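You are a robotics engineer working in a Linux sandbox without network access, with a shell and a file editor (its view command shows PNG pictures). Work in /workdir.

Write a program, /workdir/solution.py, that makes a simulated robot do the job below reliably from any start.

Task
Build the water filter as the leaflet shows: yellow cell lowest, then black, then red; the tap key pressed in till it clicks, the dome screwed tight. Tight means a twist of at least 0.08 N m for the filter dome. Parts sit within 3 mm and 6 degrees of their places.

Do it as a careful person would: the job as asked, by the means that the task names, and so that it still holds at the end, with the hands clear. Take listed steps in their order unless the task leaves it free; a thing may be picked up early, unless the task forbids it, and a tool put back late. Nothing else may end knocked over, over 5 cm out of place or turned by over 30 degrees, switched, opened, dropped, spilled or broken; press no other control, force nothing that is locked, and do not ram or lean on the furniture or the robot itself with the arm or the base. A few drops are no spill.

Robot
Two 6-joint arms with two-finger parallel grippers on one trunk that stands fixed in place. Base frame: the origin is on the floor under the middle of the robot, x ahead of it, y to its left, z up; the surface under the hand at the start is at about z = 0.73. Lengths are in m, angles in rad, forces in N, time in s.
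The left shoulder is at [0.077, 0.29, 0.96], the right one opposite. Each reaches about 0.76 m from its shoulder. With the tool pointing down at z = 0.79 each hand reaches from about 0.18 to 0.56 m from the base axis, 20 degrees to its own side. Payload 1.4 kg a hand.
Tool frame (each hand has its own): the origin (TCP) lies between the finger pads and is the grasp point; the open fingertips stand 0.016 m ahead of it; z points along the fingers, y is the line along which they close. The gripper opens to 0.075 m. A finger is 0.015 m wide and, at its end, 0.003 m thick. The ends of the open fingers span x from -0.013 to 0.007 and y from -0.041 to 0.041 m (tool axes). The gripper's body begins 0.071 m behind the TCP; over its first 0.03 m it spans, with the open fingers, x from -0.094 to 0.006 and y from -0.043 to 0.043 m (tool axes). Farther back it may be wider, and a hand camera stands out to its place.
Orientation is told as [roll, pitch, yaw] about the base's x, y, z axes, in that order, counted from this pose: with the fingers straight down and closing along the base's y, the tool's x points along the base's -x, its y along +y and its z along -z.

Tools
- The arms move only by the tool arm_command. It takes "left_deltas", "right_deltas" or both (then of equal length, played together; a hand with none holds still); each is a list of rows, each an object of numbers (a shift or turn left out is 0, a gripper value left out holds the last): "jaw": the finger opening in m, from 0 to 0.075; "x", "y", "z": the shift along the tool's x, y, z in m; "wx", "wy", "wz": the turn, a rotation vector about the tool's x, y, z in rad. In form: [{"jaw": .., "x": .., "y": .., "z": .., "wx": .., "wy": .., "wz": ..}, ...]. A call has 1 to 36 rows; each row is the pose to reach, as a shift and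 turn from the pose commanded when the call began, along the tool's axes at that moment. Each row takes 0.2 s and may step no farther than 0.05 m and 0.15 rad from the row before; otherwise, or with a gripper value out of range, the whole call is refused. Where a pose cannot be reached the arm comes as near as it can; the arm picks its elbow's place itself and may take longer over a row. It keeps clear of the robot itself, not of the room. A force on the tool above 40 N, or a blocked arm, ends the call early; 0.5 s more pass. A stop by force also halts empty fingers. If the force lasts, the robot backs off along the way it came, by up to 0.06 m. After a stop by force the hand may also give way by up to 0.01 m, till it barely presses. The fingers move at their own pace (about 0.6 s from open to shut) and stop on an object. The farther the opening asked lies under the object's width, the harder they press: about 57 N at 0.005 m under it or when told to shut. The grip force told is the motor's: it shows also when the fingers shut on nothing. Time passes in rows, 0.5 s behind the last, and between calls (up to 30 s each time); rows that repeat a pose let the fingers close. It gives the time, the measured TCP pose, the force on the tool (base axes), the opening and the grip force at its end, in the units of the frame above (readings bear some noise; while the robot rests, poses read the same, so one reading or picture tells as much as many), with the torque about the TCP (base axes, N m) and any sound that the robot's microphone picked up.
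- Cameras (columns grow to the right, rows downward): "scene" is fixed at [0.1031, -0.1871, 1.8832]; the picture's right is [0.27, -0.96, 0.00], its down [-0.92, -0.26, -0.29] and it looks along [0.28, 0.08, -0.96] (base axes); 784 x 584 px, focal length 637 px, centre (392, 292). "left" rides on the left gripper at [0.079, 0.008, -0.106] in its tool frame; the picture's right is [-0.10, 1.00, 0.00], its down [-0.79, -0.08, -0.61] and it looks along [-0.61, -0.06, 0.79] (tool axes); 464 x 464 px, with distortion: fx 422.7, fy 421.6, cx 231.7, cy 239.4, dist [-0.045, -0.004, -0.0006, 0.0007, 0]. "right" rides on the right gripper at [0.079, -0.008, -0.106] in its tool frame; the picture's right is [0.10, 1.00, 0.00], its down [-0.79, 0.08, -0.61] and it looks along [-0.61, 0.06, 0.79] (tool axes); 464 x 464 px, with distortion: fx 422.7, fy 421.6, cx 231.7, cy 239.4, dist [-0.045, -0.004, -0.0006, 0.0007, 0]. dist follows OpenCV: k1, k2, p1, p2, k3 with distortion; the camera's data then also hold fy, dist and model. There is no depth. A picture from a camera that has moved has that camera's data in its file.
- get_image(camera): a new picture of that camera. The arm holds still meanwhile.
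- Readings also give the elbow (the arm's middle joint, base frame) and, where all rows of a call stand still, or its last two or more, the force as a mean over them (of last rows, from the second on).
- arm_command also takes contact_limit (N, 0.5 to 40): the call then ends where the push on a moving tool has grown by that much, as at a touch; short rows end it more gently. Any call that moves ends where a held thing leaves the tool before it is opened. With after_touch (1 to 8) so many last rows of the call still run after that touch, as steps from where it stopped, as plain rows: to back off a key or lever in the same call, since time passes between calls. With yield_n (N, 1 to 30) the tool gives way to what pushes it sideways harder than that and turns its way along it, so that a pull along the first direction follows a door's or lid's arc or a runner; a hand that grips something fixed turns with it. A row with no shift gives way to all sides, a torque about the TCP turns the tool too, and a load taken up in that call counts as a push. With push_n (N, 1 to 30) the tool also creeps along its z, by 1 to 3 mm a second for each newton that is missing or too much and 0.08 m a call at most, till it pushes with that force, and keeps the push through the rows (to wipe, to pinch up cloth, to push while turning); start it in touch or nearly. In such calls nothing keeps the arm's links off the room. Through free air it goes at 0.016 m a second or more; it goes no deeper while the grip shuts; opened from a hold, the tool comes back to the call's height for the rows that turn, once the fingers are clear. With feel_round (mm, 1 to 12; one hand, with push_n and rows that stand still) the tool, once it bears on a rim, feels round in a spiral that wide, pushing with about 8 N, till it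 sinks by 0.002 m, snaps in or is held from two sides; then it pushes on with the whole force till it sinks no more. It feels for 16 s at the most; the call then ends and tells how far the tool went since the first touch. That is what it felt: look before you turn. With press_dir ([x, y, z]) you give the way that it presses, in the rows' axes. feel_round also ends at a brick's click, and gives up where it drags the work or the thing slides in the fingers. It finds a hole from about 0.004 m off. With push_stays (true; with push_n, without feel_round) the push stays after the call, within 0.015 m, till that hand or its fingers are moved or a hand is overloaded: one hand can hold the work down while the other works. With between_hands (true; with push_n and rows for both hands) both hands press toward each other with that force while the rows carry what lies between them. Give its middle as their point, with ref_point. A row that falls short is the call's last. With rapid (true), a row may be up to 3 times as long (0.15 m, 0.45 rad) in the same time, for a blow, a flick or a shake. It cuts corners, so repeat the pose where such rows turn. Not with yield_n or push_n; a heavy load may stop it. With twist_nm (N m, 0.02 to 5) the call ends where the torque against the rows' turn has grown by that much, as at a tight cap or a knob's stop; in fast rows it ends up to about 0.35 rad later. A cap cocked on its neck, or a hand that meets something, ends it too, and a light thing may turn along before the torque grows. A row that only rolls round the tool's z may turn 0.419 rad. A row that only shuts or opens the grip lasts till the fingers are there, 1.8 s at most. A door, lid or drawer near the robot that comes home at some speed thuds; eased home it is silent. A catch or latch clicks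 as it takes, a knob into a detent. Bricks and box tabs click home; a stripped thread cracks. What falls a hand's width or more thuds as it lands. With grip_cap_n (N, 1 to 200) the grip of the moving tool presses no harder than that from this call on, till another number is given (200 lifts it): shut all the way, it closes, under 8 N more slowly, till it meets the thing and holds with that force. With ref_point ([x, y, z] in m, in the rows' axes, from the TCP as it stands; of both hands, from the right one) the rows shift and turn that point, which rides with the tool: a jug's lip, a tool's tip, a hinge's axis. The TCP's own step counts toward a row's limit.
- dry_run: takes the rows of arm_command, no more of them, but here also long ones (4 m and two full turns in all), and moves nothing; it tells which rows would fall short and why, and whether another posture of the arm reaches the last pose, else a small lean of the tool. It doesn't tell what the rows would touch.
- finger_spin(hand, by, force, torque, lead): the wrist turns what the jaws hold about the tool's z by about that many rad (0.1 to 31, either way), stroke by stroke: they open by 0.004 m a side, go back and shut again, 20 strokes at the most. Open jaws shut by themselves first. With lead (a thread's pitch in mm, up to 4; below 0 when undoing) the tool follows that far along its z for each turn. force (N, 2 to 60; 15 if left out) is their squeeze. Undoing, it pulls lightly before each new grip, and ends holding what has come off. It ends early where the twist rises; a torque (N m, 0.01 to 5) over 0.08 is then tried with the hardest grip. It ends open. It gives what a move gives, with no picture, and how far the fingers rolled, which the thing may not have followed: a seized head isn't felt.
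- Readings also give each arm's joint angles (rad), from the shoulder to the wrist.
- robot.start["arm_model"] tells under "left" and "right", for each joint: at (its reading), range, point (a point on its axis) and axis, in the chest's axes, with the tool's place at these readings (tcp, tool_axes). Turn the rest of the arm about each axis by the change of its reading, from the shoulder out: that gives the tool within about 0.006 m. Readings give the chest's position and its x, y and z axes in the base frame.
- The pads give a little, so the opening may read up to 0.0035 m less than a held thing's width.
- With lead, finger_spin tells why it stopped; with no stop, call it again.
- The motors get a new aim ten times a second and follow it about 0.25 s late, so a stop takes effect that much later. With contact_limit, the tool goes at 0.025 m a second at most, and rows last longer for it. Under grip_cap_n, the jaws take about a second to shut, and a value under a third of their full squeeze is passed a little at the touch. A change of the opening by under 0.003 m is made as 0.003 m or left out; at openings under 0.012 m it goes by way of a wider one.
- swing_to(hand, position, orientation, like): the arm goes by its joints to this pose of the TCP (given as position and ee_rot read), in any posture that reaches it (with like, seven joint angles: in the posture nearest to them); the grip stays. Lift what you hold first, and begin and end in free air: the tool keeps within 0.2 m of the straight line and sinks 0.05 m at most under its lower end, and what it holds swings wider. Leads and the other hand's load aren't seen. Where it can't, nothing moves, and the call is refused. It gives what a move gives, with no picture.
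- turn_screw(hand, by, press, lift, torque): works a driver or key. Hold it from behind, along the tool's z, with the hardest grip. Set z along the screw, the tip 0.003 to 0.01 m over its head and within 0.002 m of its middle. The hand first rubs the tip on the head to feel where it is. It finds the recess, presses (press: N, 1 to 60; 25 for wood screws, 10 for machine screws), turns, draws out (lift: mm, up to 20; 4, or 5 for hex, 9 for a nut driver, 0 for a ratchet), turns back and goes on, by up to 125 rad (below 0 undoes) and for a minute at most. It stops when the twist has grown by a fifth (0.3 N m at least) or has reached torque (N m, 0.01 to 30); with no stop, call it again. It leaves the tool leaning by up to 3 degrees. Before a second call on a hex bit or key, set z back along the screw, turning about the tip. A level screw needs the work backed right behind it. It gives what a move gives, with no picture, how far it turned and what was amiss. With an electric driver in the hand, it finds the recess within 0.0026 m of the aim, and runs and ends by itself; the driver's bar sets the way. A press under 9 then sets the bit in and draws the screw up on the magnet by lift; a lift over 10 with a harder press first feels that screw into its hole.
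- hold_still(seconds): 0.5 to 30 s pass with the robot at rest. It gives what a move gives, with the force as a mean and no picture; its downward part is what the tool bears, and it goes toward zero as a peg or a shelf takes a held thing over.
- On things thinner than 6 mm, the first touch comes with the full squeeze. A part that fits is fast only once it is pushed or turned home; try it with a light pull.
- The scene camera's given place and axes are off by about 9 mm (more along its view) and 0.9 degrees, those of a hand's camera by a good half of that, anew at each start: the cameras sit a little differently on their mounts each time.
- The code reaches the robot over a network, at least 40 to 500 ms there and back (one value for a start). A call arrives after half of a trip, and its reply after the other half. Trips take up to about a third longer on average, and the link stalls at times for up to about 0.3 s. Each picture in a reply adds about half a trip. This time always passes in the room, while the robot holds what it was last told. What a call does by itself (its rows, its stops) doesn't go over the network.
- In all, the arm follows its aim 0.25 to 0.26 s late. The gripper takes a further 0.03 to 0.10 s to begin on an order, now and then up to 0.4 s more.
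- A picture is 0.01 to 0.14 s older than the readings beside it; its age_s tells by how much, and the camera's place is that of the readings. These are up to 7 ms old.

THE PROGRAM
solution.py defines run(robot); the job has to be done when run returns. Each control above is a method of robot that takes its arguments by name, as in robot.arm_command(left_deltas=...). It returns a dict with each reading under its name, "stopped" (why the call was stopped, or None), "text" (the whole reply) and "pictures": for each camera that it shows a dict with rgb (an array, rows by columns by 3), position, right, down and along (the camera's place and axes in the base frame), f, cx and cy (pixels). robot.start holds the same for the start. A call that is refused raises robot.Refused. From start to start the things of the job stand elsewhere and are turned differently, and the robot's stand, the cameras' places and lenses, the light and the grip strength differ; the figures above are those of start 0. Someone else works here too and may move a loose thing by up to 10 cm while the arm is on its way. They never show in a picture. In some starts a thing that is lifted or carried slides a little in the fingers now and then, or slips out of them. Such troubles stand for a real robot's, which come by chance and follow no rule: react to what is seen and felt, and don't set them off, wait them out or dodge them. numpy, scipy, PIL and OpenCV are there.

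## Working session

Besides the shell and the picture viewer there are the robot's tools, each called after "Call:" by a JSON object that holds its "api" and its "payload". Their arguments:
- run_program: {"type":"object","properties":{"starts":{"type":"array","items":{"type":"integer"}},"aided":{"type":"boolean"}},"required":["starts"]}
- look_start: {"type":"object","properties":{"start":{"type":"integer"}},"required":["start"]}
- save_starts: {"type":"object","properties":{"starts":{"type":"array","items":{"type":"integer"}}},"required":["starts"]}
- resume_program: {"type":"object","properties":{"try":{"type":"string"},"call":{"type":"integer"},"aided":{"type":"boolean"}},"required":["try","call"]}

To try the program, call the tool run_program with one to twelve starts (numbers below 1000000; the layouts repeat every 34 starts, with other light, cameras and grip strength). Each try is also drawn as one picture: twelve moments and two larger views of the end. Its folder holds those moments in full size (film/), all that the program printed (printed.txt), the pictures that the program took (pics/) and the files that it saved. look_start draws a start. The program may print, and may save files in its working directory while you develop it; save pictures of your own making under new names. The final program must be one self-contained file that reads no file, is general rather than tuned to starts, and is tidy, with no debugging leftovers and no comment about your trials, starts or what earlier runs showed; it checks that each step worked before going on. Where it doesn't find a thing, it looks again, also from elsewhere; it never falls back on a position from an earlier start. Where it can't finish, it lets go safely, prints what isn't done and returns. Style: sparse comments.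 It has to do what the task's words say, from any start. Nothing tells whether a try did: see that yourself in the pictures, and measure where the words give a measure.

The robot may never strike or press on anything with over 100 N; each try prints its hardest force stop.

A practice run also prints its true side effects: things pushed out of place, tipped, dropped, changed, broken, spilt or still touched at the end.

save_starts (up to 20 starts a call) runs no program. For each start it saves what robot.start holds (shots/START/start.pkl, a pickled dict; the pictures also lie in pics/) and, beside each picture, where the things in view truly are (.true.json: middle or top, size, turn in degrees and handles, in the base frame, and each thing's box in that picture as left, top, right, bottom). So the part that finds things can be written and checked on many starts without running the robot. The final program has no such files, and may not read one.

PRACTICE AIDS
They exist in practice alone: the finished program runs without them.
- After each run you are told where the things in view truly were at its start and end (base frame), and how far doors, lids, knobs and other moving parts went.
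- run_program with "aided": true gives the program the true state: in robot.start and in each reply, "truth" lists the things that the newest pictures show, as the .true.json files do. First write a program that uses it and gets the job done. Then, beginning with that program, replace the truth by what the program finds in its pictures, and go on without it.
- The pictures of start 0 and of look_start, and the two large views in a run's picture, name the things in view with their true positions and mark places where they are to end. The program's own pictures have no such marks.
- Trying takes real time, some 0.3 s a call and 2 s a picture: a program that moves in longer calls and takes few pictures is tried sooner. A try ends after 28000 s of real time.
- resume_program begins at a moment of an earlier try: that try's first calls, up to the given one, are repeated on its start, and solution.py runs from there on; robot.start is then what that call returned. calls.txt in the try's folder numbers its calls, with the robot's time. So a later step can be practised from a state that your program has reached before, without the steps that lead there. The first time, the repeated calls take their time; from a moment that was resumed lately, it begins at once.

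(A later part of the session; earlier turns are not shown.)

```bash
cd /workdir && cat dev/p7.py && cat dev/x10.py
```

```text
# ---------------------------------------------------------------- building the filter

def pressing(force):
    return np.r_[-force * Z, 0, 0, 0]


class Builder(Handler):
    """Does the leaflet's steps."""

    def __init__(self, robot):
        super().__init__(robot)
        self.twists = []

    def seat(self, name, height=None):
        """The part's pose on its base, at its seat's height or another one."""
        base = righted(self.things[STEPS[name].base].pose)
        x, y, _ = apply(base, TAP * (name == "key"))
        return pose([x, y, BOARD + (STEPS[name].seat if height is None else height)], base[:3, :3])

    def renew_stack(self, play=0.6 * MM):
        """Lets the next pictures tell afresh where the tank and its parts are, since they may have shifted."""
        T = settled("tank", self.things["tank"].pose)
        tank = self.things["tank"] = Thing("tank", T, doubt_of(2 * MM, 0.3 * MM, 0.004, 0.02))
        for name in self.built:
            self.things[name] = Thing(name, self.seat(name), doubt_of(play, 0.3 * MM, 0.004, 0.05), tank)
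        self.world.adjust(1)

    def review(self):
        """Also finds the tank afresh, by the widest of its parts, if it is gone from its place."""
        shot, view, matches = super().review()
        stack = [name for name in ("tank", *self.built) if name in ("tank", *WATCHED)]
        if "tank" in self.things and not matches.keys() & stack:
            top, tank = self.things[stack[-1]], self.things["tank"]
            shot.screens = []
            guesses = [pose(np.r_[spot[:2], top.pose[2, 3]], top.pose[:3, :3]) for spot in self.world.spots(tank.middle, 0.1)]
            found = shot.find(top.shape, guesses, self.world.seeming_doubt(view, top.pose) + STANDING, 6)
            if convincing(found):
                T = shifted(tank.pose, (found.pose - top.pose)[:3, 3] * [1, 1, 0])
                doubt = doubt_of(3 * MM, 0.3 * MM, 0.004, 0.05)
                yaws = [T @ pose(R=turn(Z * yaw)) for yaw in np.linspace(-0.8, 0.8, 17)]
                turned = shot.find(tank.shape, yaws, doubt, len(yaws))
                self.things["tank"] = Thing("tank", turned.pose if turned.edges else T, doubt)
                self.renew_stack()
        return shot, view, matches

    def rate_puts(self, arm, name, hand, width):
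        goal = self.seat(name, STEPS[name].mouth - entry(name, hand))
        turns = twins(name)[:len(SPINS)]
        return self.rate(arm, [goal @ S @ hand for S in turns], STEPS[name].lift, opening=width + 0.006,
                         ignore=[name] + ["tank"] * (name == "key"), snug=["tank", *self.built])

    def fetch(self, thing):
        """Takes a part in a hold in which it can be set in; tells the arm, or None if there's no such hold."""
        name = thing.name
        if tilt_of(thing.pose) > 0.7 and (name == "key" or name in SPARE_GRIPS):
            return self.fetch_lying(thing)
        ways = []
        for rating, arm, hold, twin in self.picks(thing, holds(name)):
            puts = self.rate_puts(arm, name, hold.hand, hold.width)
            ways.append((0.7 * rating + puts.max() + 0.5 * np.isfinite(puts).mean(), arm, hold, twin))
        rating, arm, hold, twin = max(ways, key=lambda way: way[0], default=[-np.inf] * 4)
        if rating == -np.inf:
            return None
        self.pick(thing, arm, hold, twin)
        return arm

    def meeting(self, giver, name, offered, width, grip):
        """The best pose in which one hand offers a part, held at that width, and the other takes it with the hold grip."""
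        taker, options, turns = giver.other, [], twins(name)
        offering = self.room(giver, opening=width, held=None, alone=True)
        taking = self.room(taker, opening=grip.opening, held=None, alone=True)
        for _ in range(2500):
            R = aim(self.rng.uniform(-1.7, 0.3) * giver.sign, self.rng.uniform(0.3, 1.5)) @ turn(Z * self.rng.uniform(-2, 2))
            hand = pose(self.rng.uniform([0.3, -0.16, 0.94], [0.44, 0.16, 1.06]), R)
            if (offer := giver.solve(hand, 0.2)) is None:
                continue
            for twin in self.rng.permutation(turns)[:6]:
                T = hand @ offered @ twin @ grip.hand
                take, wait = (taker.solve(shifted(T, -back * T[:3, 2]), 0.15) for back in (0, self.standoff(name)))
                if take is not None and wait is not None:
                    a, b = offering.body, taking.body
                    apart = cdist(a.centres(offer[None])[0], b.centres(take[None])[0]) - a.radii[:, None] - b.radii
                    apart[np.ix_(a.tips, b.tips)] += 1 if name == "key" else 0.012
                    free = min(offering.clearance([offer])[0], taking.clearance([take, wait]).min(), 0.04)
                    ease = min(giver.leeway(offer), taker.leeway(take), 0.5)
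                    beside_tank = min(norm((hand - self.things["tank"].pose)[:2, 3]), 0.12)
                    if apart.min() > 0.018 and free > 0.015:
                        options.append((min(apart.min(), 0.035) * 40 + free * 20 + ease + beside_tank * 6, hand, twin))
            if len(options) > 60:
                break
        return max(options, key=lambda o: o[0], default=None)

    def fetch_lying(self, thing):
        """Picks up a part that lies on its side or head, and hands it over into its proper hold."""
        name, grips = thing.name, {}
        for arm in self.arms:
            rated = [(self.rate_puts(arm, name, hold.hand, hold.width).max() - hold.awkward, hold)
                     for hold in holds(name, (0, 0.15, 0.3, 0.45))]
            grips[arm] = max(rated, key=lambda o: o[0])
        for _, giver, hold, twin in self.picks(thing, stem_holds() if name == "key" else odd_holds(name))[:10]:
            rating, grip = grips[giver.other]
            if rating > -np.inf and self.meeting(giver, name, inverse(hold.hand), hold.width, grip):
                self.pick(thing, giver, hold, twin)
                self.hand_over(giver, grip)
                return giver.other
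        return None

    def hand_over(self, giver, grip):
        taker, name = giver.other, giver.held.name
        self.gauge(giver)
        if not (meeting := self.meeting(giver, name, giver.held.pose, giver.grip, grip)):
            raise Failed("the hands can't meet")
        _, hand, twin = meeting
        self.travel(giver, giver.solve(hand, 0))

        def before(distance):
            return giver.pose @ giver.held.pose @ twin @ grip.hand @ pose(-Z * distance)

        taker.jaw = min(grip.opening + 0.004, WIDE)
        self.travel(taker, taker.solve(before(self.standoff(name) + 5 * MM), 0))
        self.gauge(giver, taker)
        taker.glide(before(0.022))
        self.gauge(giver, taker)
        taker.settle(before(0), -before(0)[:3, 2])
        self.grasp(taker, name, grip, giver.pose @ giver.held.pose @ twin)
        giver.held = None
        giver.set_jaw(giver.grip + 0.021, 4)
        giver.glide(giver.pose @ pose(-Z * 0.05))
        giver.set_jaw(WIDE)
        self.gauge(taker, giver)
        self.park(giver)

    def enter(self, arm, mouth, depth, radius, lean, toward):
        """Lowers the held part into its mouth under a light push; tells by how much it stays short of the depth.

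        With a lean, its edge dips in first and leads it to the middle before it is righted.
        """
        hand, dip, bias = inverse(arm.held.pose), radius * abs(lean), toward * 2 * MM * bool(lean)
        tilted = pose(mouth[:3, 3], turn(np.cross(Z, toward) * lean) @ mouth[:3, :3])
        arm.settle(shifted(tilted, Z * (dip + 2.5 * MM) - bias) @ hand)
        sunk = min(dip + 2 * MM, depth)
        stages = [(shifted(tilted, -bias), 3, 0, 0),
                  (shifted(tilted, -bias - Z * MM), 2, 0.2, 1.5),
                  (shifted(tilted, -Z * sunk / 2), 3, 1, 2),
                  (shifted(mouth, -Z * sunk), math.ceil(abs(lean) / 0.025) + 1, 1, 2.5),
                  (shifted(mouth, -Z * depth), 3 + math.ceil(depth / 0.006), 0, 2.5),
                  (shifted(mouth, -Z * depth), 2, 0, 4)]
        if not lean:
            stages = [(shifted(mouth, -Z * sunk), 4, 0, 0), (shifted(mouth, -Z * sunk), 3, 0, 2), *stages[-2:]]
        postures, pushes, A, push = [], [], arm.pose @ arm.held.pose, np.zeros(6)
        for B, rows, sideways, down in stages:
            B, last, push = shifted(B, arm.offset), push, pressing(down) + np.r_[toward * sideways, 0, 0, 0]
            for share in np.arange(1, rows + 1) / rows:
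                postures.append(arm.solve(nudged(A, gap(B, A) * share) @ hand, 0))
                pushes.append(last + (push - last) * share)
            A = B
        if any(q is None for q in postures):
            raise Unreachable
        arm.follow(postures, pushes)
        return (arm.pose @ arm.held.pose)[2, 3] - mouth[2, 3] + depth

    def insert(self, arm):
        """Carries the held part to its mouth and sets it in."""
        name = arm.held.name
        joint = STEPS[name]
        self.gauge(arm)
        rates = self.rate_puts(arm, name, inverse(arm.held.pose), arm.grip)
        if rates.max() == -np.inf:
            raise Failed(f"the {name} can't be set in as it is held")
        twin = twins(name)[rates.argmax()]

        def over(height):
            return self.seat(name, joint.mouth + height) @ twin @ inverse(arm.held.pose)

        def measure(watched):
            """Measures part and mouth together, if need be with the other hand watching. Tells if it sees the tank."""
            watchers = []
            if watched:
                with contextlib.suppress(Failed):
                    self.watch(arm.other, self.seat(name, joint.mouth)[:3, 3])
                    watchers.append(arm.other)
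            self.renew_stack()
            self.gauge(arm, *watchers)
            return any(self.things[base].close_looks for base in ("tank", *self.built))

        self.park(arm.other)
        self.travel(arm, arm.solve(over(joint.lift - entry(name, inverse(arm.held.pose))), 0))
        if not measure(name in WATCHED) and not measure(True):
            raise Failed("the tank is not where it was")
        for attempt, angle in enumerate((None, 0, None, math.pi, math.pi / 2, -math.pi / 2)):
            arm.glide(over(0.012), stride=0.012)
            measure(attempt > 0)
            if attempt > 0:
                self.park(arm.other)
            depth = entry(name, inverse(arm.held.pose))
            toward = turn(Z * (angle or 0)) @ unit(arm.pose[:3, 0] * [1, 1, 0])
            with contextlib.suppress(Unreachable):
                if self.enter(arm, self.seat(name, joint.mouth) @ twin, depth, joint.radius,
                              0 if angle is None else joint.lean, toward) < min(3 * MM, 0.6 * depth):
                    return twin
        arm.glide(over(0.012), stride=0.012)
        raise Failed(f"the {name} does not go in")

    def press_key(self, arm, twin):
        """Pushes the held key harder and harder, till it clicks."""
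        arm.heard = ""
        for force in (6, 9, 11, 12.5, 14, 16, 18, 20):
            q = arm.solve(self.seat("key", (arm.pose @ arm.held.pose)[2, 3] - BOARD) @ twin @ inverse(arm.held.pose), 0)
            arm.follow([arm.q if q is None else q] * 3, pressing(force))
            if clicked := "snap" in arm.heard or "click" in arm.heard:
                break
        arm.follow([arm.q] * 2, pressing(2))
        return clicked

    def proud(self, name):
        """How far a part is seen to stand above its seat."""
        thing = self.things[name]
        return (thing.middle - apply(self.seat(name), thing.shape.middle))[2]

    def sits(self, name):
        thing, seat = self.things[name], self.seat(name)
        aside = norm((thing.middle - apply(seat, thing.shape.middle))[:2])
        askew = abs(thing.pose[:3, 0] @ seat[:3, 1]) if name == "key" else 0
        captive = name in ("red", "dome")
        slack = 2 if captive else 1
        return (aside < 3 * MM * slack and max(tilt_of(thing.pose), askew) < 0.09 * slack
                and self.proud(name) < 2.5 * MM * slack + STEPS[name].home * captive)

    def check(self, name, cameras):
        """Tells by sight whether a part that was let go at its seat sits there. If not, it is noted where it is seen."""
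        seat = self.seat(name, STEPS["red"].seat if name in SUNK else None)
        for camera in [*cameras, None, None]:
            self.renew_stack()
            part = self.things[name] = Thing(name, seat, doubt_of(2 * MM, 3 * MM, 0.04, 0.06))
            shot, view, matches = self.observe(camera or self.look_at(part.middle, steep=0.7), skip=SUNK)
            if name in SUNK:
                if "sleeve" in matches and self.mouth_is_clear(shot):
                    return True
                self.world.recognise(shot, view, part)
                self.world.adjust()
            seen = part.close_looks and self.proud(name) > -3.5 * MM
            if seen and name not in SUNK and self.sits(name):
                return True
        if not seen:
            del self.things[name]
        return False

    def mouth_is_clear(self, shot):
        """Whether the sleeve's bare wall shows inside its mouth, so that no cell is stuck there."""
        mouth = self.seat("red", STEPS["red"].mouth)[:3, 3]
        away = unit((mouth - shot.camera[:3, 3]) * [1, 1, 0])
        ways = np.array([turn(Z * angle) @ away for angle in np.linspace(-0.8, 0.8, 9)])
        pixels = shot.pixels(mouth + np.array([0.012 * ways, -0.021 * ways]))
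        inside, flange = np.median(sample(shot.tones, pixels), 1)
        red, green, blue = inside - flange
        return shot.unmasked(pixels).mean() > 0.8 and red - blue < 0.6 and green > -1.55

    def recover(self):
        """Gets both hands empty and clear."""
        for arm in self.arms:
            with contextlib.suppress(Failed):
                if not arm.held and arm.jaw < 0.02:
                    arm.set_jaw(0.03)
                if self.room(arm, held=None).clearance([arm.q])[0] < 0.06:
                    self.back_off(arm, 0.08)
        for arm in sorted(self.arms, key=lambda a: bool(a.held)):
            with contextlib.suppress(Failed):
                if arm.held:
                    self.put_down(arm)
                self.park(arm)

    def fit(self, name):
        """Sets a part in, wherever it is by now."""
        if not (arm := next((a for a in self.arms if a.held), None)):
            hint, self.let_go_at = self.let_go_at, None
            astray = np.inf if hint is None else norm((hint - self.seat(name)[:3, 3])[:2])
            at_seat = astray < 0.025 and (name not in SUNK or name in self.things)
            if at_seat and self.check(name, []):
                return
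            if not (at_seat and name in self.things or self.locate(name, hint)):
                if (astray < 0.06 or name not in SUNK) and self.check(name, []):
                    return
            if not (thing := self.things.get(name)):
                raise Missing(name)
            if not (arm := self.fetch(thing)):
                thing.close_looks = 0
                self.relocate(thing)
                raise Failed(f"the {name} had to be moved first")
        twin = self.insert(arm)
        clicked = name == "key" and self.press_key(arm, twin)
        self.release(arm, STEPS[name].lift)
        if not (self.check(name, [arm.other if name in WATCHED else arm]) or clicked):
            raise Failed(f"the {name} does not sit right")

    def persist(self, action, *arguments):
        """Repeats an action till it works, choosing holds and postures with more variety each time."""
        searches = 0
        for self.whim in np.linspace(0, 0.4, 12):
            try:
                return action(*arguments)
            except Failed as trouble:
                if (searches := searches + isinstance(trouble, Missing)) == 3:
                    raise
                print(f"{trouble}; trying again")
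                if isinstance(trouble, Dropped):
                    self.let_go_at = trouble.place
                self.recover()
        raise Failed("too many attempts failed")

    def do_step(self, name):
        self.let_go_at = self.first_shot = None
        self.persist(self.fit, name)
        if name == "dome":
            self.persist(self.tighten)
        if name == "lid":
            self.persist(self.centre)
        self.built.append(name)
        self.renew_stack()

    def dome_hand(self, hold, spin):
        return self.seat("dome", STEPS["dome"].seat + STEPS["dome"].home) @ pose(R=turn(Z * spin)) @ hold.hand

    def widest_arc(self):
        """The arm and hold that can turn the dome farthest at a stroke, and the spins that such a stroke runs through."""
        ways, step = [], 2 * math.pi / len(SPINS)
        for arm, hold in itertools.product(self.arms, holds("dome")):
            hands = [self.dome_hand(hold, i * step) for i in range(len(SPINS))]
            rates = np.tile(self.rate(arm, hands, 0.06, opening=WIDE, snug=["dome"]), 2)
            for first, steps in itertools.product(range(len(SPINS)), range(2, 11)):
                worth = min(rates[first:first + steps + 1].min(), 1.3) + 0.12 * steps - hold.awkward
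                ways.append((worth, arm, hold, np.linspace(first + steps, first, 4 * steps + 1) * step))
        worth, *way = max(ways, key=lambda way: way[0])
        if worth == -np.inf:
            raise Failed("the dome can't be turned from anywhere")
        return way

    def stroke(self, arm, hold, spins, push):
        """Turns the dome through the spins, and the open hand back. Tells whether the twist has risen to tight."""
        arm.settle(self.dome_hand(hold, spins[0]))
        postures = [arm.solve(self.dome_hand(hold, spin), 0) for spin in spins]
        if any(q is None for q in postures):
            raise Unreachable
        self.pinch(arm, "dome", hold)
        for done in range(5, len(postures) + 1, 4):
            stopped = arm.follow(postures[done - 4:done], pressing(push))
            self.twists.append(arm.twist)
            rise = np.array(self.twists[-2:]) - np.median(self.twists[:40])
            if (tight := rise.min() > TIGHT or rise[-1] > 3 * TIGHT) or stopped:
                break
        arm.set_jaw(WIDE, 4)
        arm.follow(postures[:done][::-2])
        return tight

    def tighten(self):
        """Screws the dome down. Pressing on it keeps the loose deck from turning along till the dome is tight."""
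        arm, hold, spins = self.widest_arc()
        self.park(arm.other)
        arm.jaw = WIDE
        self.travel(arm, arm.solve(shifted(self.dome_hand(hold, spins[0]), 0.04 * Z), 0))
        tight = False
        for turned in np.arange(0, 24, np.ptp(spins)):
            self.renew_stack()
            dome = self.things["dome"] = Thing("dome", self.seat("dome", self.things["dome"].pose[2, 3] - BOARD),
                                               doubt_of(0.6 * MM, 3 * MM, 0.01, 0.05), self.things["tank"])
            self.observe(arm)
            down = dome.close_looks and self.proud("dome") < 0.4 * STEPS["dome"].home
            if tight and down:
                return self.back_off(arm, 0.06)
            tight = self.stroke(arm, hold, spins, np.interp(turned, [8, 11, 15, 19], [7, 8.5, 8.5, 11]))
        raise Failed("the dome is not tight yet")

    def lid_astray(self):
        """How far the lid is seen to lie from the tank's axis, from two sides and from above."""
        self.renew_stack(1.2 * MM)
        tank = self.things["tank"]
        lid = self.things["lid"] = Thing("lid", self.seat("lid"), doubt_of(2 * MM, 0.5 * MM, 0.005, 0.05), tank)
        point = (tank.middle + lid.middle) / 2 - 0.03 * Z
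        for arm in sorted(self.arms, key=lambda a: -norm(a.q - self.parking[a])):
            side = unit(np.array([-1, arm.sign, 0.8]))
            with contextlib.suppress(Failed):
                self.view(arm, point, (0.32, 0.4), lambda q, eye: 20 * side @ unit(eye - point), 900)
                self.observe(arm)
            self.park(arm)
        self.observe()
        return norm((lid.middle - tank.middle)[:2])

    def centre(self):
        """Draws the lid to the tank's axis if the play in the joints below it has added up."""
        if self.lid_astray() < 2 * MM + self.whim * 5 * MM:
            return
        lid = self.things["lid"]
        if ways := self.picks(lid, holds("lid")):
            arm = ways[0][1]
            with contextlib.suppress(Failed):
                self.pick(lid, *ways[0][1:], lift=MM)
                goal = shifted(arm.pose, -arm.offset)
                for _ in range(8):
                    miss = (self.things["tank"].pose - arm.pose @ arm.held.pose)[:3, 3] * [1, 1, 0]
                    if norm(miss) < 0.7 * MM:
                        break
                    goal = shifted(goal, 0.7 * miss)
                    arm.glide(goal, goal)
            if arm.held:
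                self.release(arm, STEPS["lid"].lift)
        raise Failed("the lid lay off centre")

    def build(self):
        self.survey()
        for name in STEPS:
            self.do_step(name)


def run(robot):
    builder = Builder(robot)
    try:
        builder.build()
    except Failed as trouble:
        print(f"Stopped: {trouble}. Not done: {', '.join(name for name in STEPS if name not in builder.built)}.")
    builder.recover()

# ======== test: the lid is centred at least once
_la=Builder.lid_astray
def _la2(s):
    r=_la(s); return 9 if s.whim==0 else r
Builder.lid_astray=_la2
_gl=Arm.glide
def _gl2(s,*p,**k):
    r=_gl(s,*p,**k)
    if SPY.tag=='lid' and s.held and (len(p)==2 and p[0] is p[1] or len(p)==1 and abs((s.pose@s.held.pose)[2,3]-BOARD-.2068)<.006): log('   nudge',mm((s.pose@s.held.pose)[:3,3]-B.things['tank'].pose[:3,3]-.2068*Z),tru('lid'))
    return r
Arm.glide=_gl2
_bi=Builder.__init__
def _bi2(s,r):
    global B; B=s; _bi(s,r)
Builder.__init__=_bi2
```

```bash
cd /workdir && cat dev/p1.py dev/p3.py
```

```text
"""Builds the water filter from its loose parts with two arms, guided by the cameras.

The arms' readings are off by millimetres and degrees, so the program calibrates both arms
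against the parts it sees, and measures each held part and its seat again before joining them.
Lengths are in metres and poses are 4x4 matrices; the tables of shapes are in millimetres.
"""
import contextlib
import copy
import itertools
import math

import cv2
import numpy as np
from scipy.sparse.csgraph import dijkstra
from scipy.spatial.distance import cdist
from scipy.spatial.transform import Rotation

MM = 1e-3
X, Y, Z = np.eye(3)
BOARD, TABLE = 0.742, 0.730
FINGERS_DOWN = np.diag([-1.0, 1.0, -1.0])
WIDE = 0.075


class Failed(Exception):
    """A step did not work."""


class Unreachable(Failed):
    """A pose is out of an arm's reach."""

    def __init__(self):
        super().__init__("a pose was out of reach")


class Missing(Failed):
    """A part was not found anywhere."""

    def __init__(self, name):
        super().__init__(f"the {name} was not found")


class Dropped(Failed):
    """A part slipped out of the fingers."""

    def __init__(self, name, place):
        super().__init__(f"the {name} slipped out of the fingers")
        self.place = place


# ---------------------------------------------------------------- poses

def norm(v):
    return np.linalg.norm(v, axis=-1)


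def unit(v):
    return v / (norm(v)[..., None] + 1e-12)


def skew(v):
    return np.array([[0, -v[2], v[1]], [v[2], 0, -v[0]], [-v[1], v[0], 0]])


def turn(w):
    return cv2.Rodrigues(np.asarray(w, float))[0]


def turn_of(R):
    return Rotation.from_matrix(R).as_rotvec()


def turn_onto(a, b):
    """The least turn that takes the direction a to the direction b."""
    axis = np.cross(a, b)
    return turn(unit(axis if norm(axis) > 1e-9 else np.cross(a, X + 0.3 * Y)) * math.atan2(norm(axis), a @ b))


def pose(p=(0, 0, 0), R=np.eye(3)):
    T = np.eye(4)
    T[:3, :3], T[:3, 3] = R, p
    return T


def inverse(T):
    return pose(-T[:3, :3].T @ T[:3, 3], T[:3, :3].T)


def apply(T, points):
    return points @ T[:3, :3].T + T[:3, 3]


def shifted(T, shift):
    return pose(T[:3, 3] + shift, T[:3, :3])


def nudged(T, d):
    return pose(T[:3, 3] + d[:3], turn(d[3:]) @ T[:3, :3])


def gap(A, B):
    """The shift and turn that take pose B to pose A."""
    return np.r_[A[:3, 3] - B[:3, 3], turn_of(A[:3, :3] @ B[:3, :3].T)]


def lever(r):
    """Carries a small shift and turn over to a point that lies r farther on."""
    L = np.eye(6)
    L[:3, 3:] = -skew(r)
    return L


def both(R):
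    return np.kron(np.eye(2), R)


def aim(yaw, pitch):
    """A tool orientation with the fingers leaning by pitch from straight down towards yaw."""
    return turn(Z * yaw) @ turn(-Y * pitch) @ FINGERS_DOWN


def righted(T):
    return pose(T[:3, 3], turn_onto(T[:3, 2], Z) @ T[:3, :3])


def tilt_of(T):
    return math.acos(np.clip(T[2, 2], -1, 1))


# ---------------------------------------------------------------- the arm as it truly is

class Linkage:
    """One arm's kinematics, with the errors between its readings and its true pose."""

    NEUTRAL = np.array([0, 0, math.pi / 2, math.pi / 2, math.pi / 2, 0])
    LOW = np.array([-2.58, -1.53, 0.33, -1.53, 0.04, -2.05])
    HIGH = np.array([3.0, 2.05, 3.05, 1.53, 3.1, 2.05])
    FLEX = np.array([0, 0.8, 0.1, 8.9, 19.8, 0]) * 1e-3
    LASH = np.array([-2.3, -0.3, 0, -0.1, -0.9, -0.5]) * 1e-3
    # joint offsets, shift and tilt of the shoulder, shift and turn of the camera, extra flex
    USUAL = np.r_[-4, -2, 0, -10, -15, 0, 0, 0, 0, 0, -12, 0, np.zeros(12)] * 1e-3
    SPREAD = np.r_[7, 13, 10, 38, 24, 30, 8, 4, 4, 4, 8, 3, 4.5, 4.5, 4.5, 8, 8, 8,
                   0.01, 0.3, 0.3, 2, 4, 0.01] * 1e-3

    def __init__(self, side):
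        self.side = side
        s = self.sign = 1 if side == "left" else -1
        self.axes = np.array([-s * Z, Y, Y, Y, s * X, s * Z])
        self.pivots = np.array([[0.06, 0, 0.919], [0.08, 0, 0.96], [0.08, 0, 1.224], [0.325, 0, 1.284],
                                [0.3645, 0, 1.21], [0.325, 0, 1.1746]]) + 0.3 * s * Y
        self.rest = pose([0.281, 0.3 * s, 1.0437], FINGERS_DOWN)
        self.twists = np.zeros((6, 4, 4))
        for twist, axis, pivot in zip(self.twists, self.axes, self.pivots):
            twist[:3, :3], twist[:3, 3] = skew(axis), -np.cross(axis, pivot)
        self.camera_rest = pose([0.0792, 0.0077 * s, -0.1073],
                                turn(Z * s * 0.0977) @ turn(-Y * 0.659) @ turn(Z * math.pi / 2))
        self.errors = self.USUAL.copy()

    def links(self, q):
        angle = (q - self.NEUTRAL)[..., None, None]
        T = np.eye(4) + np.sin(angle) * self.twists + (1 - np.cos(angle)) * (self.twists @ self.twists)
        for i in range(1, 6):
            T[..., i, :, :] = T[..., i - 1, :, :] @ T[..., i, :, :]
        return T

    def joint_lines(self, links):
        R = links[..., :3, :3]
        return (R @ self.pivots[..., None])[..., 0] + links[..., :3, 3], (R @ self.axes[..., None])[..., 0]

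    def nominal(self, q):
        return self.links(q)[..., 5, :, :] @ self.rest

    def weight(self, q):
        """The torques that the links' weight puts on the joints."""
        links = self.links(q)
        P, A = self.joint_lines(links)
        hand = apply(links[5] @ self.rest, np.array([[-0.044, 0, -0.1562], [-0.039, 0, -0.0912]]))
        centres = np.vstack([(P[1] + P[2]) / 2, (P[2] + P[3]) / 2, P[4], hand])
        borne = np.triu(np.ones((6, 6)))[:, 1:] * [1.3, 0.9, 0.45, 0.4, 0.6] * 9.81
        moment = borne @ centres - borne.sum(1)[:, None] * P
        return A[:, 1] * moment[:, 0] - A[:, 0] * moment[:, 1]

    def slip(self, weight, way):
        return self.errors[:6] + (self.FLEX + self.errors[18:]) * weight + self.LASH * way

    def shoulder(self):
        R = turn(self.errors[9:12])
        return pose(self.errors[6:9] + self.pivots[0] - R @ self.pivots[0], R)

    def mount(self):
        return nudged(self.camera_rest, self.errors[12:18])

    def tool(self, q, way=0):
        return self.shoulder() @ self.nominal(q + self.slip(self.weight(q), way))

    def camera(self, q, way, weight):
        """The camera's true pose and how each of the errors moves it."""
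        links = self.shoulder() @ self.links(q + self.slip(weight, way))
        P, A = self.joint_lines(links)
        tool = links[5] @ self.rest
        T = tool @ self.mount()
        joints = np.vstack([np.cross(A, T[:3, 3] - P).T, A.T])
        return T, np.hstack([joints, lever(T[:3, 3] - P[0]), both(tool[:3, :3]), joints * weight])

    def solve_nominal(self, T):
        x, z = T[:3, 0], T[:3, 2]
        wrist = T[:3, 3] - 0.1663 * z - 0.044 * x - [0.06, 0.3 * self.sign, 0.96]
        azimuth = math.atan2(wrist[1], wrist[0])
        c, s = math.cos(azimuth), math.sin(azimuth)
        lean = math.atan2(c * z[0] + s * z[1], -z[2])
        out = math.hypot(wrist[0], wrist[1]) - 0.02 - 0.074 * math.sin(lean)
        up = wrist[2] + 0.074 * math.cos(lean)
        upper, fore = 0.264, math.hypot(0.245, 0.06)
        bend = (out * out + up * up - upper * upper - fore * fore) / (2 * upper * fore)
        if abs(bend) >= 1:
            return None
        bend = math.acos(bend)
        q2 = math.atan2(out, up) - math.atan2(fore * math.sin(bend), upper + fore * math.cos(bend))
        q3 = bend + math.atan2(0.06, 0.245)
        q5 = math.pi / 2 + self.sign * math.asin(np.clip(c * z[1] - s * z[0], -1, 1))
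        ahead = np.array([c * math.cos(lean), s * math.cos(lean), math.sin(lean)])
        q6 = math.atan2(-ahead @ T[:3, 1], -ahead @ x) * self.sign
        return np.array([-self.sign * azimuth, q2, q3, math.pi - lean - q2 - q3, q5, q6])

    def solve(self, T, margin=0.03):
        """The readings at which the tool truly has the pose T, or None if it is out of reach."""
        q = self.solve_nominal(inverse(self.shoulder()) @ T)
        if q is None:
            return None
        q = q - self.slip(self.weight(q - self.errors[:6]), 0)
        return q if self.leeway(q) > margin else None

    def leeway(self, q):
        return min((q - self.LOW).min(), (self.HIGH - q).min())


# ---------------------------------------------------------------- what is where

def doubt_of(across, up, tilt, spin):
    return np.diag(np.array([across, across, up, tilt, tilt, spin]) ** 2)


STANDING = doubt_of(0.02, 0.0002, 0.002, 0.001)
ANYHOW = doubt_of(0.02, 0.005, 0.2, 0.2)
LYING_KEY = turn(Y * 1.885)
LEDGES = {"tank": (22, 120), "deck": (12.8, 15), "ring": (0, 80), "lid": (13, 13)}  # for a small part, for a wide one


def resting(shape, spot, R=np.eye(3), floor=BOARD):
    """The pose of a part turned by R that has its middle over spot and rests on the floor."""
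    p = np.r_[spot[:2], 0] - R @ shape.middle
    return pose([p[0], p[1], floor - (shape.hull @ R[2]).min()], R)


class Thing:
    """A part for as long as it stays at one place; with a base, that place is expected relative to the base."""

    def __init__(self, name, T, doubt, base=None):
        self.name, self.shape, self.base = name, SHAPES[name], base
        self.pose, self.assumed = T, inverse(base.pose) @ T if base else T
        self.spread = self.doubt = doubt
        self.close_looks = 0

    @property
    def middle(self):
        return apply(self.pose, self.shape.middle)


class View:
    """The posture at which a picture was taken, and what was found in it."""

    def __init__(self, arm=None, q=None, way=None):
        self.arm, self.q, self.way = arm, q, way
        self.weight = arm.weight(q) if arm else None
        self.sightings = []


class World:
    """Estimates the places of the parts together with the errors of both arms and of the scene camera."""

    JOINT_NOISE = np.array([0.7, 0.7, 0.7, 1.2, 1.2, 1.2]) * 1e-3
    SCENE_SPREAD = np.array([0.01, 0.01, 0.015, 0.016, 0.016, 0.016])
    FIT_NOISE = np.array([0.2 * MM] * 3 + [0.003] * 3)

    def __init__(self, arms, scene):
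        self.arms, self.scene, self.scene_errors = arms, scene, np.zeros(6)
        self.things, self.views, self.slots = {}, [], {}
        self.middle, self.middle_known = np.array([0.43, 0.0]), False
        self.adjust()

    def camera(self, view):
        """A view's camera pose, the unknowns it depends on, how it does, and its own noise."""
        if view.arm is None:
            return nudged(self.scene, self.scene_errors), self.slots["scene"], np.eye(6), np.zeros((6, 6))
        T, J = view.arm.camera(view.q, view.way, view.weight)
        return T, self.slots[view.arm], J, J[:, :6] * self.JOINT_NOISE

    def note(self, view, camera, thing, match):
        """Records a match; thing is None for the hand's own fingers."""
        E = np.c_[match.evidence[:, :6] @ both(camera[:3, :3]), match.evidence[:, 6]]
        view.sightings.append((thing, inverse(camera) @ match.pose, E))
        if view not in self.views:
            self.views.append(view)
            del self.views[24:-40]

    def add_view(self, view, H, b):
        camera, slot, J, noise = self.camera(view)
        rows = np.zeros((len(view.sightings), 6, len(b) + 1))
        shared, own = np.zeros((len(rows) * 6, 6)), np.eye(len(rows) * 6)
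        for k, (thing, relative, E) in enumerate(view.sightings):
            T = thing.pose if thing else camera @ inverse(view.arm.mount())
            rows[k, :, -1] = r = E[:, :6] @ gap(inverse(camera) @ T, relative) + E[:, 6]
            by_thing = E[:, :6] @ both(camera[:3, :3].T)
            by_camera = -by_thing @ lever(T[:3, 3] - camera[:3, 3])
            block = slice(6 * k, 6 * k + 6)
            if thing:
                rows[k][:, self.slots[thing]] = by_thing
                rows[k][:, slot] = by_camera @ J
                shared[block] = by_camera @ noise
            else:
                rows[k][:, slot[12:18]] = by_camera @ J[:, 12:18]
            by_size = by_thing[:, :3] @ (T[:3, 3] - camera[:3, 3]) * (0.001 + 0.1 * MM / thing.shape.girth if thing else 0)
            alone = np.eye(6) + (by_thing * self.FIT_NOISE ** 2) @ by_thing.T + np.outer(by_size, by_size)
            surprise = r @ np.linalg.solve(alone + shared[block] @ shared[block].T, r)
            own[block, block] = alone * (1 + surprise / 8) * (1 if thing else 4)
        rows = np.linalg.solve(np.linalg.cholesky(own + shared @ shared.T), rows.reshape(len(own), -1))
        used = np.flatnonzero(rows[:, :-1].any(0))
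        H[np.ix_(used, used)] += rows[:, used].T @ rows[:, used]
        b[used] += rows[:, used].T @ rows[:, -1]

    def add_expectation(self, thing, H, b):
        slot, J, expected = self.slots[thing], np.eye(6), thing.assumed
        if thing.base:
            expected = thing.base.pose @ expected
            slot, J = np.r_[slot, self.slots[thing.base]], np.c_[J, -lever((expected - thing.base.pose)[:3, 3])]
        firmness = J.T @ np.linalg.inv(thing.spread)
        H[np.ix_(slot, slot)] += firmness @ J
        b[slot] += firmness @ gap(thing.pose, expected)

    def adjust(self, rounds=6):
        things = [thing for view in self.views for thing, _, _ in view.sightings if thing]
        things += [thing for thing in self.things.values() if thing.base]
        things = list(dict.fromkeys(things + [thing.base for thing in things if thing.base]))
        sizes = [len(arm.errors) for arm in self.arms] + [6] * (1 + len(things))
        ends = np.cumsum(sizes)
        self.slots = {key: np.arange(end - size, end)
                      for key, size, end in zip([*self.arms, "scene", *things], sizes, ends)}
        for _ in range(rounds):
            H, b = np.zeros((ends[-1], ends[-1])), np.zeros(ends[-1])
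            priors = [(arm.SPREAD, arm.errors - arm.USUAL) for arm in self.arms] + [(self.SCENE_SPREAD, self.scene_errors)]
            for slot, (spread, astray) in zip(self.slots.values(), priors):
                H[slot, slot], b[slot] = 1 / spread ** 2, astray / spread ** 2
            for thing in things:
                self.add_expectation(thing, H, b)
            for view in self.views:
                self.add_view(view, H, b)
            self.doubt = np.linalg.inv(H)
            step = -self.doubt @ b
            for arm in self.arms:
                arm.errors = arm.errors + step[self.slots[arm]]
            self.scene_errors = self.scene_errors + step[self.slots["scene"]]
            for thing in things:
                slot = self.slots[thing]
                thing.pose, thing.doubt = nudged(thing.pose, step[slot]), self.doubt[np.ix_(slot, slot)]
            if step @ H @ step < 0.3:
                break

    def seeming_doubt(self, view, T, thing=None):
        """How uncertain a pose is as seen from a view: by the camera's errors and by the thing's own."""
        camera, slot, J, noise = self.camera(view)
        L = -lever(T[:3, 3] - camera[:3, 3])
        J, extra = L @ J, L @ noise @ noise.T @ L.T + np.diag(self.FIT_NOISE ** 2)
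        if thing in self.slots:
            J, slot = np.c_[J, np.eye(6)], np.r_[slot, self.slots[thing]]
        elif thing:
            extra = extra + thing.doubt
        return J @ self.doubt[np.ix_(slot, slot)] @ J.T + extra

    def finger_sightings(self, arm):
        return sum(thing is None for view in self.views if view.arm is arm for thing, _, _ in view.sightings)

    def see_fingers(self, shot, view, opening):
        mount = view.arm.mount()
        tool = shot.camera @ inverse(mount)
        slot = self.slots[view.arm][12:18]
        L = both(tool[:3, :3]) @ lever(-mount[:3, 3])
        doubt = L @ self.doubt[np.ix_(slot, slot)] @ L.T + np.diag(self.FIT_NOISE ** 2) * 4
        depths = (-2, -1, 0, 1, 2) if doubt[:3, :3].trace() > (3 * MM) ** 2 else (0,)
        match = shot.find(Shape([], lines=on_fingers(FINGER_OUTLINE, opening)),
                          [shifted(tool, shot.camera[:3, 2] * 4 * MM * d) for d in depths], doubt)
        if match.edges > 0.45:
            self.note(view, shot.camera, None, match)
            self.adjust()
            shot.camera = self.camera(view)[0]
        return match

    def screen(self, shot):
        shot.screens = [(thing.shape, thing.pose) for thing in self.things.values()]

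    def recognise(self, shot, view, thing, by_outline=False):
        """Looks for a known thing where it is expected; by its outline alone if it may have its background's colour."""
        doubt = self.seeming_doubt(view, thing.pose, thing) * 2
        match = shot.find(thing.shape, [thing.pose], doubt)
        if convincing(match) or by_outline and match.shown > 0.25 and match.edges > 0.72:
            self.note(view, shot.camera, thing, match)
            thing.close_looks += view.arm is not None
            return match
        return None

    def recognise_all(self, shot, view, skip=()):
        """Refines the camera's pose and the things' places by all that the picture shows."""
        matches = {}
        self.screen(shot)
        for thing in sorted(self.things.values(), key=lambda t: -t.shape.girth):
            if thing.name not in skip and (match := self.recognise(shot, view, thing)):
                matches[thing.name] = match
                moved = norm(shot.pixels(apply(match.pose, thing.shape.middle)) - shot.pixels(thing.middle))
                if moved > 4 or view.arm and thing.name in ("tank", "deck"):
                    self.refresh(shot, view)
        self.refresh(shot, view)
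        return matches

    def refresh(self, shot, view):
        self.adjust()
        shot.camera = self.camera(view)[0]
        self.screen(shot)

    def spots(self, near=None, within=0.0):
        """Places at which to look for a part: all over the work top, or around a point."""
        grid = np.array(list(itertools.product(np.arange(0.19, 0.82, 0.06), np.arange(-0.6, 0.62, 0.06))))
        if near is not None:
            grid = grid - grid[len(grid) // 2] + near[:2]
            grid = grid[norm(grid - near[:2]) < within + 0.03]
        return [np.r_[spot, self.floor(spot)] for spot in grid if self.on_top(spot)]

    def on_top(self, spot):
        ahead, aside = spot[:2] - self.middle
        return not self.middle_known or -0.26 < ahead < 0.28 and -0.56 < aside < 0.49

    def floor(self, spot):
        ahead, aside = spot[:2] - self.middle
        return TABLE if self.middle_known and (abs(ahead + 0.02) > 0.19 or abs(aside) > 0.44) else BOARD

    def ledges(self, name, near):
        """Places on and in the wide parts around a point onto which a part may have fallen."""
        return [apply(thing.pose, 0.035 * way + Z * LEDGES[thing.name][name in LEDGES] * MM)
                for thing in self.things.values() for way in (X, Y, -X, -Y)
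                if thing.name in LEDGES and norm((thing.middle - near)[:2]) < 0.18]

    def vacant(self, name, T):
        """Whether a part with the pose T stands beside all the others."""
        middle = apply(T, SHAPES[name].middle)
        return all(norm((middle - other.middle)[:2]) > SHAPES[name].girth + other.shape.girth - 0.008
                   for other in self.things.values() if other.name != name)

    def possible(self, name, T, leniency):
        """Whether a part can have the pose T without sinking into the floor or another part, or posing as one."""
        shape = SHAPES[name]
        points, middle = apply(T, np.vstack([shape.hull, shape.middle])), apply(T, shape.middle)
        return points[:, 2].min() > self.floor(middle) - leniency and all(
            norm((middle - other.middle)[:2]) > 0.01 and other.shape.distance(apply(inverse(other.pose), points)).min() > -leniency
            for other in self.things.values() if other.name != name and norm(middle - other.middle) < 0.2)

    def seek(self, shot, view, name, spots, anyhow=False):
        """The best match for a part on one of the spots, lying as it usually does or anyhow."""
        shape = SHAPES[name]
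        ahead = shot.camera[:3, 3] + shot.camera[:3, 2] * min(1, 1.3 * (shot.camera[2, 3] - BOARD))
        doubt = self.seeming_doubt(view, pose(ahead)) + (ANYHOW if anyhow else usual_spread(name))
        guesses = [resting(shape, spot, R, spot[2]) for R in attitudes(name, anyhow) for spot in spots]
        if anyhow:
            return shot.find(shape, guesses, doubt, 30, lambda T, leniency: self.possible(name, T, leniency))
        return shot.find(shape, guesses, doubt, 6, lambda T, _: self.vacant(name, T))

    def search(self, shot, view, name, place):
        """The best match for a part around a place, and whether it lies otherwise than usual."""
        self.screen(shot)
        spots = self.spots(place, 0.08)
        usual = self.seek(shot, view, name, spots)
        if plain(usual) and usual.edges > 0.75:
            return usual, False
        for other in self.things.values():
            if other.name != name:
                shot.mask_edges(other.shape, other.pose)
        odd = self.seek(shot, view, name, spots + self.ledges(name, place), anyhow=True)
        return (odd, True) if odd.quality > usual.quality + 0.08 or not convincing(usual) else (usual, False)

    def adopt(self, shot, view, name, match, anyhow=False):
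        T = match.pose if anyhow else settled(name, match.pose, self.floor(match.pose[:3, 3]))
        thing = self.things[name] = Thing(name, T, ANYHOW if anyhow else usual_spread(name))
        self.note(view, shot.camera, thing, match)
        self.refresh(shot, view)
        if name == "tank" and not self.middle_known:
            self.middle, self.middle_known = thing.pose[:2, 3].copy(), True

    def discover(self, shot, view):
        """Finds the missing parts that the picture shows plainly, the plainest first."""
        self.screen(shot)
        matches = {name: self.seek(shot, view, name, self.spots()) for name in SHAPES if name not in self.things}
        for name in sorted(matches, key=lambda n: -matches[n].quality - SHAPES[n].girth):
            if plain(matches[name]) and plain(match := self.seek(shot, view, name, self.spots())):
                self.adopt(shot, view, name, match)


def usual_spread(name):
    return STANDING + doubt_of(0, 0, 0, {"key": 0.2, "tank": 0.05}.get(name, 0))


def attitudes(name, anyhow):
    """Orientations in which to look for a part."""
    if not anyhow or name == "tank":
        return [turn(Z * a * math.pi / 8) @ LYING_KEY for a in range(16)] if name == "key" else [np.eye(3)]
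    return [turn(Z * yaw) @ turn(Y * tilt) @ turn(Z * roll)
            for tilt in np.arange(5 if name in CELLS else 9) * math.pi / 8
            for yaw in np.linspace(0, 2 * math.pi, max(1, round(16 * math.sin(tilt))), False)
            for roll in np.linspace(0, math.pi, 6 if name == "key" else 1, False)]


def settled(name, T, floor=BOARD):
    """The pose in which a part usually rests that is nearest to T."""
    R = turn(Z * math.atan2(T[1, 2], T[0, 2])) @ LYING_KEY if name == "key" else righted(T)[:3, :3]
    return resting(SHAPES[name], apply(T, SHAPES[name].middle), R, floor)


def convincing(match):
    return match.shown > 0.25 and match.edges > 0.5 and match.colour > 0.16 and match.quality > 0.45


def plain(match):
    return match.shown > 0.5 and match.edges > 0.58 and match.colour > 0.2 and match.quality > 0.52
```

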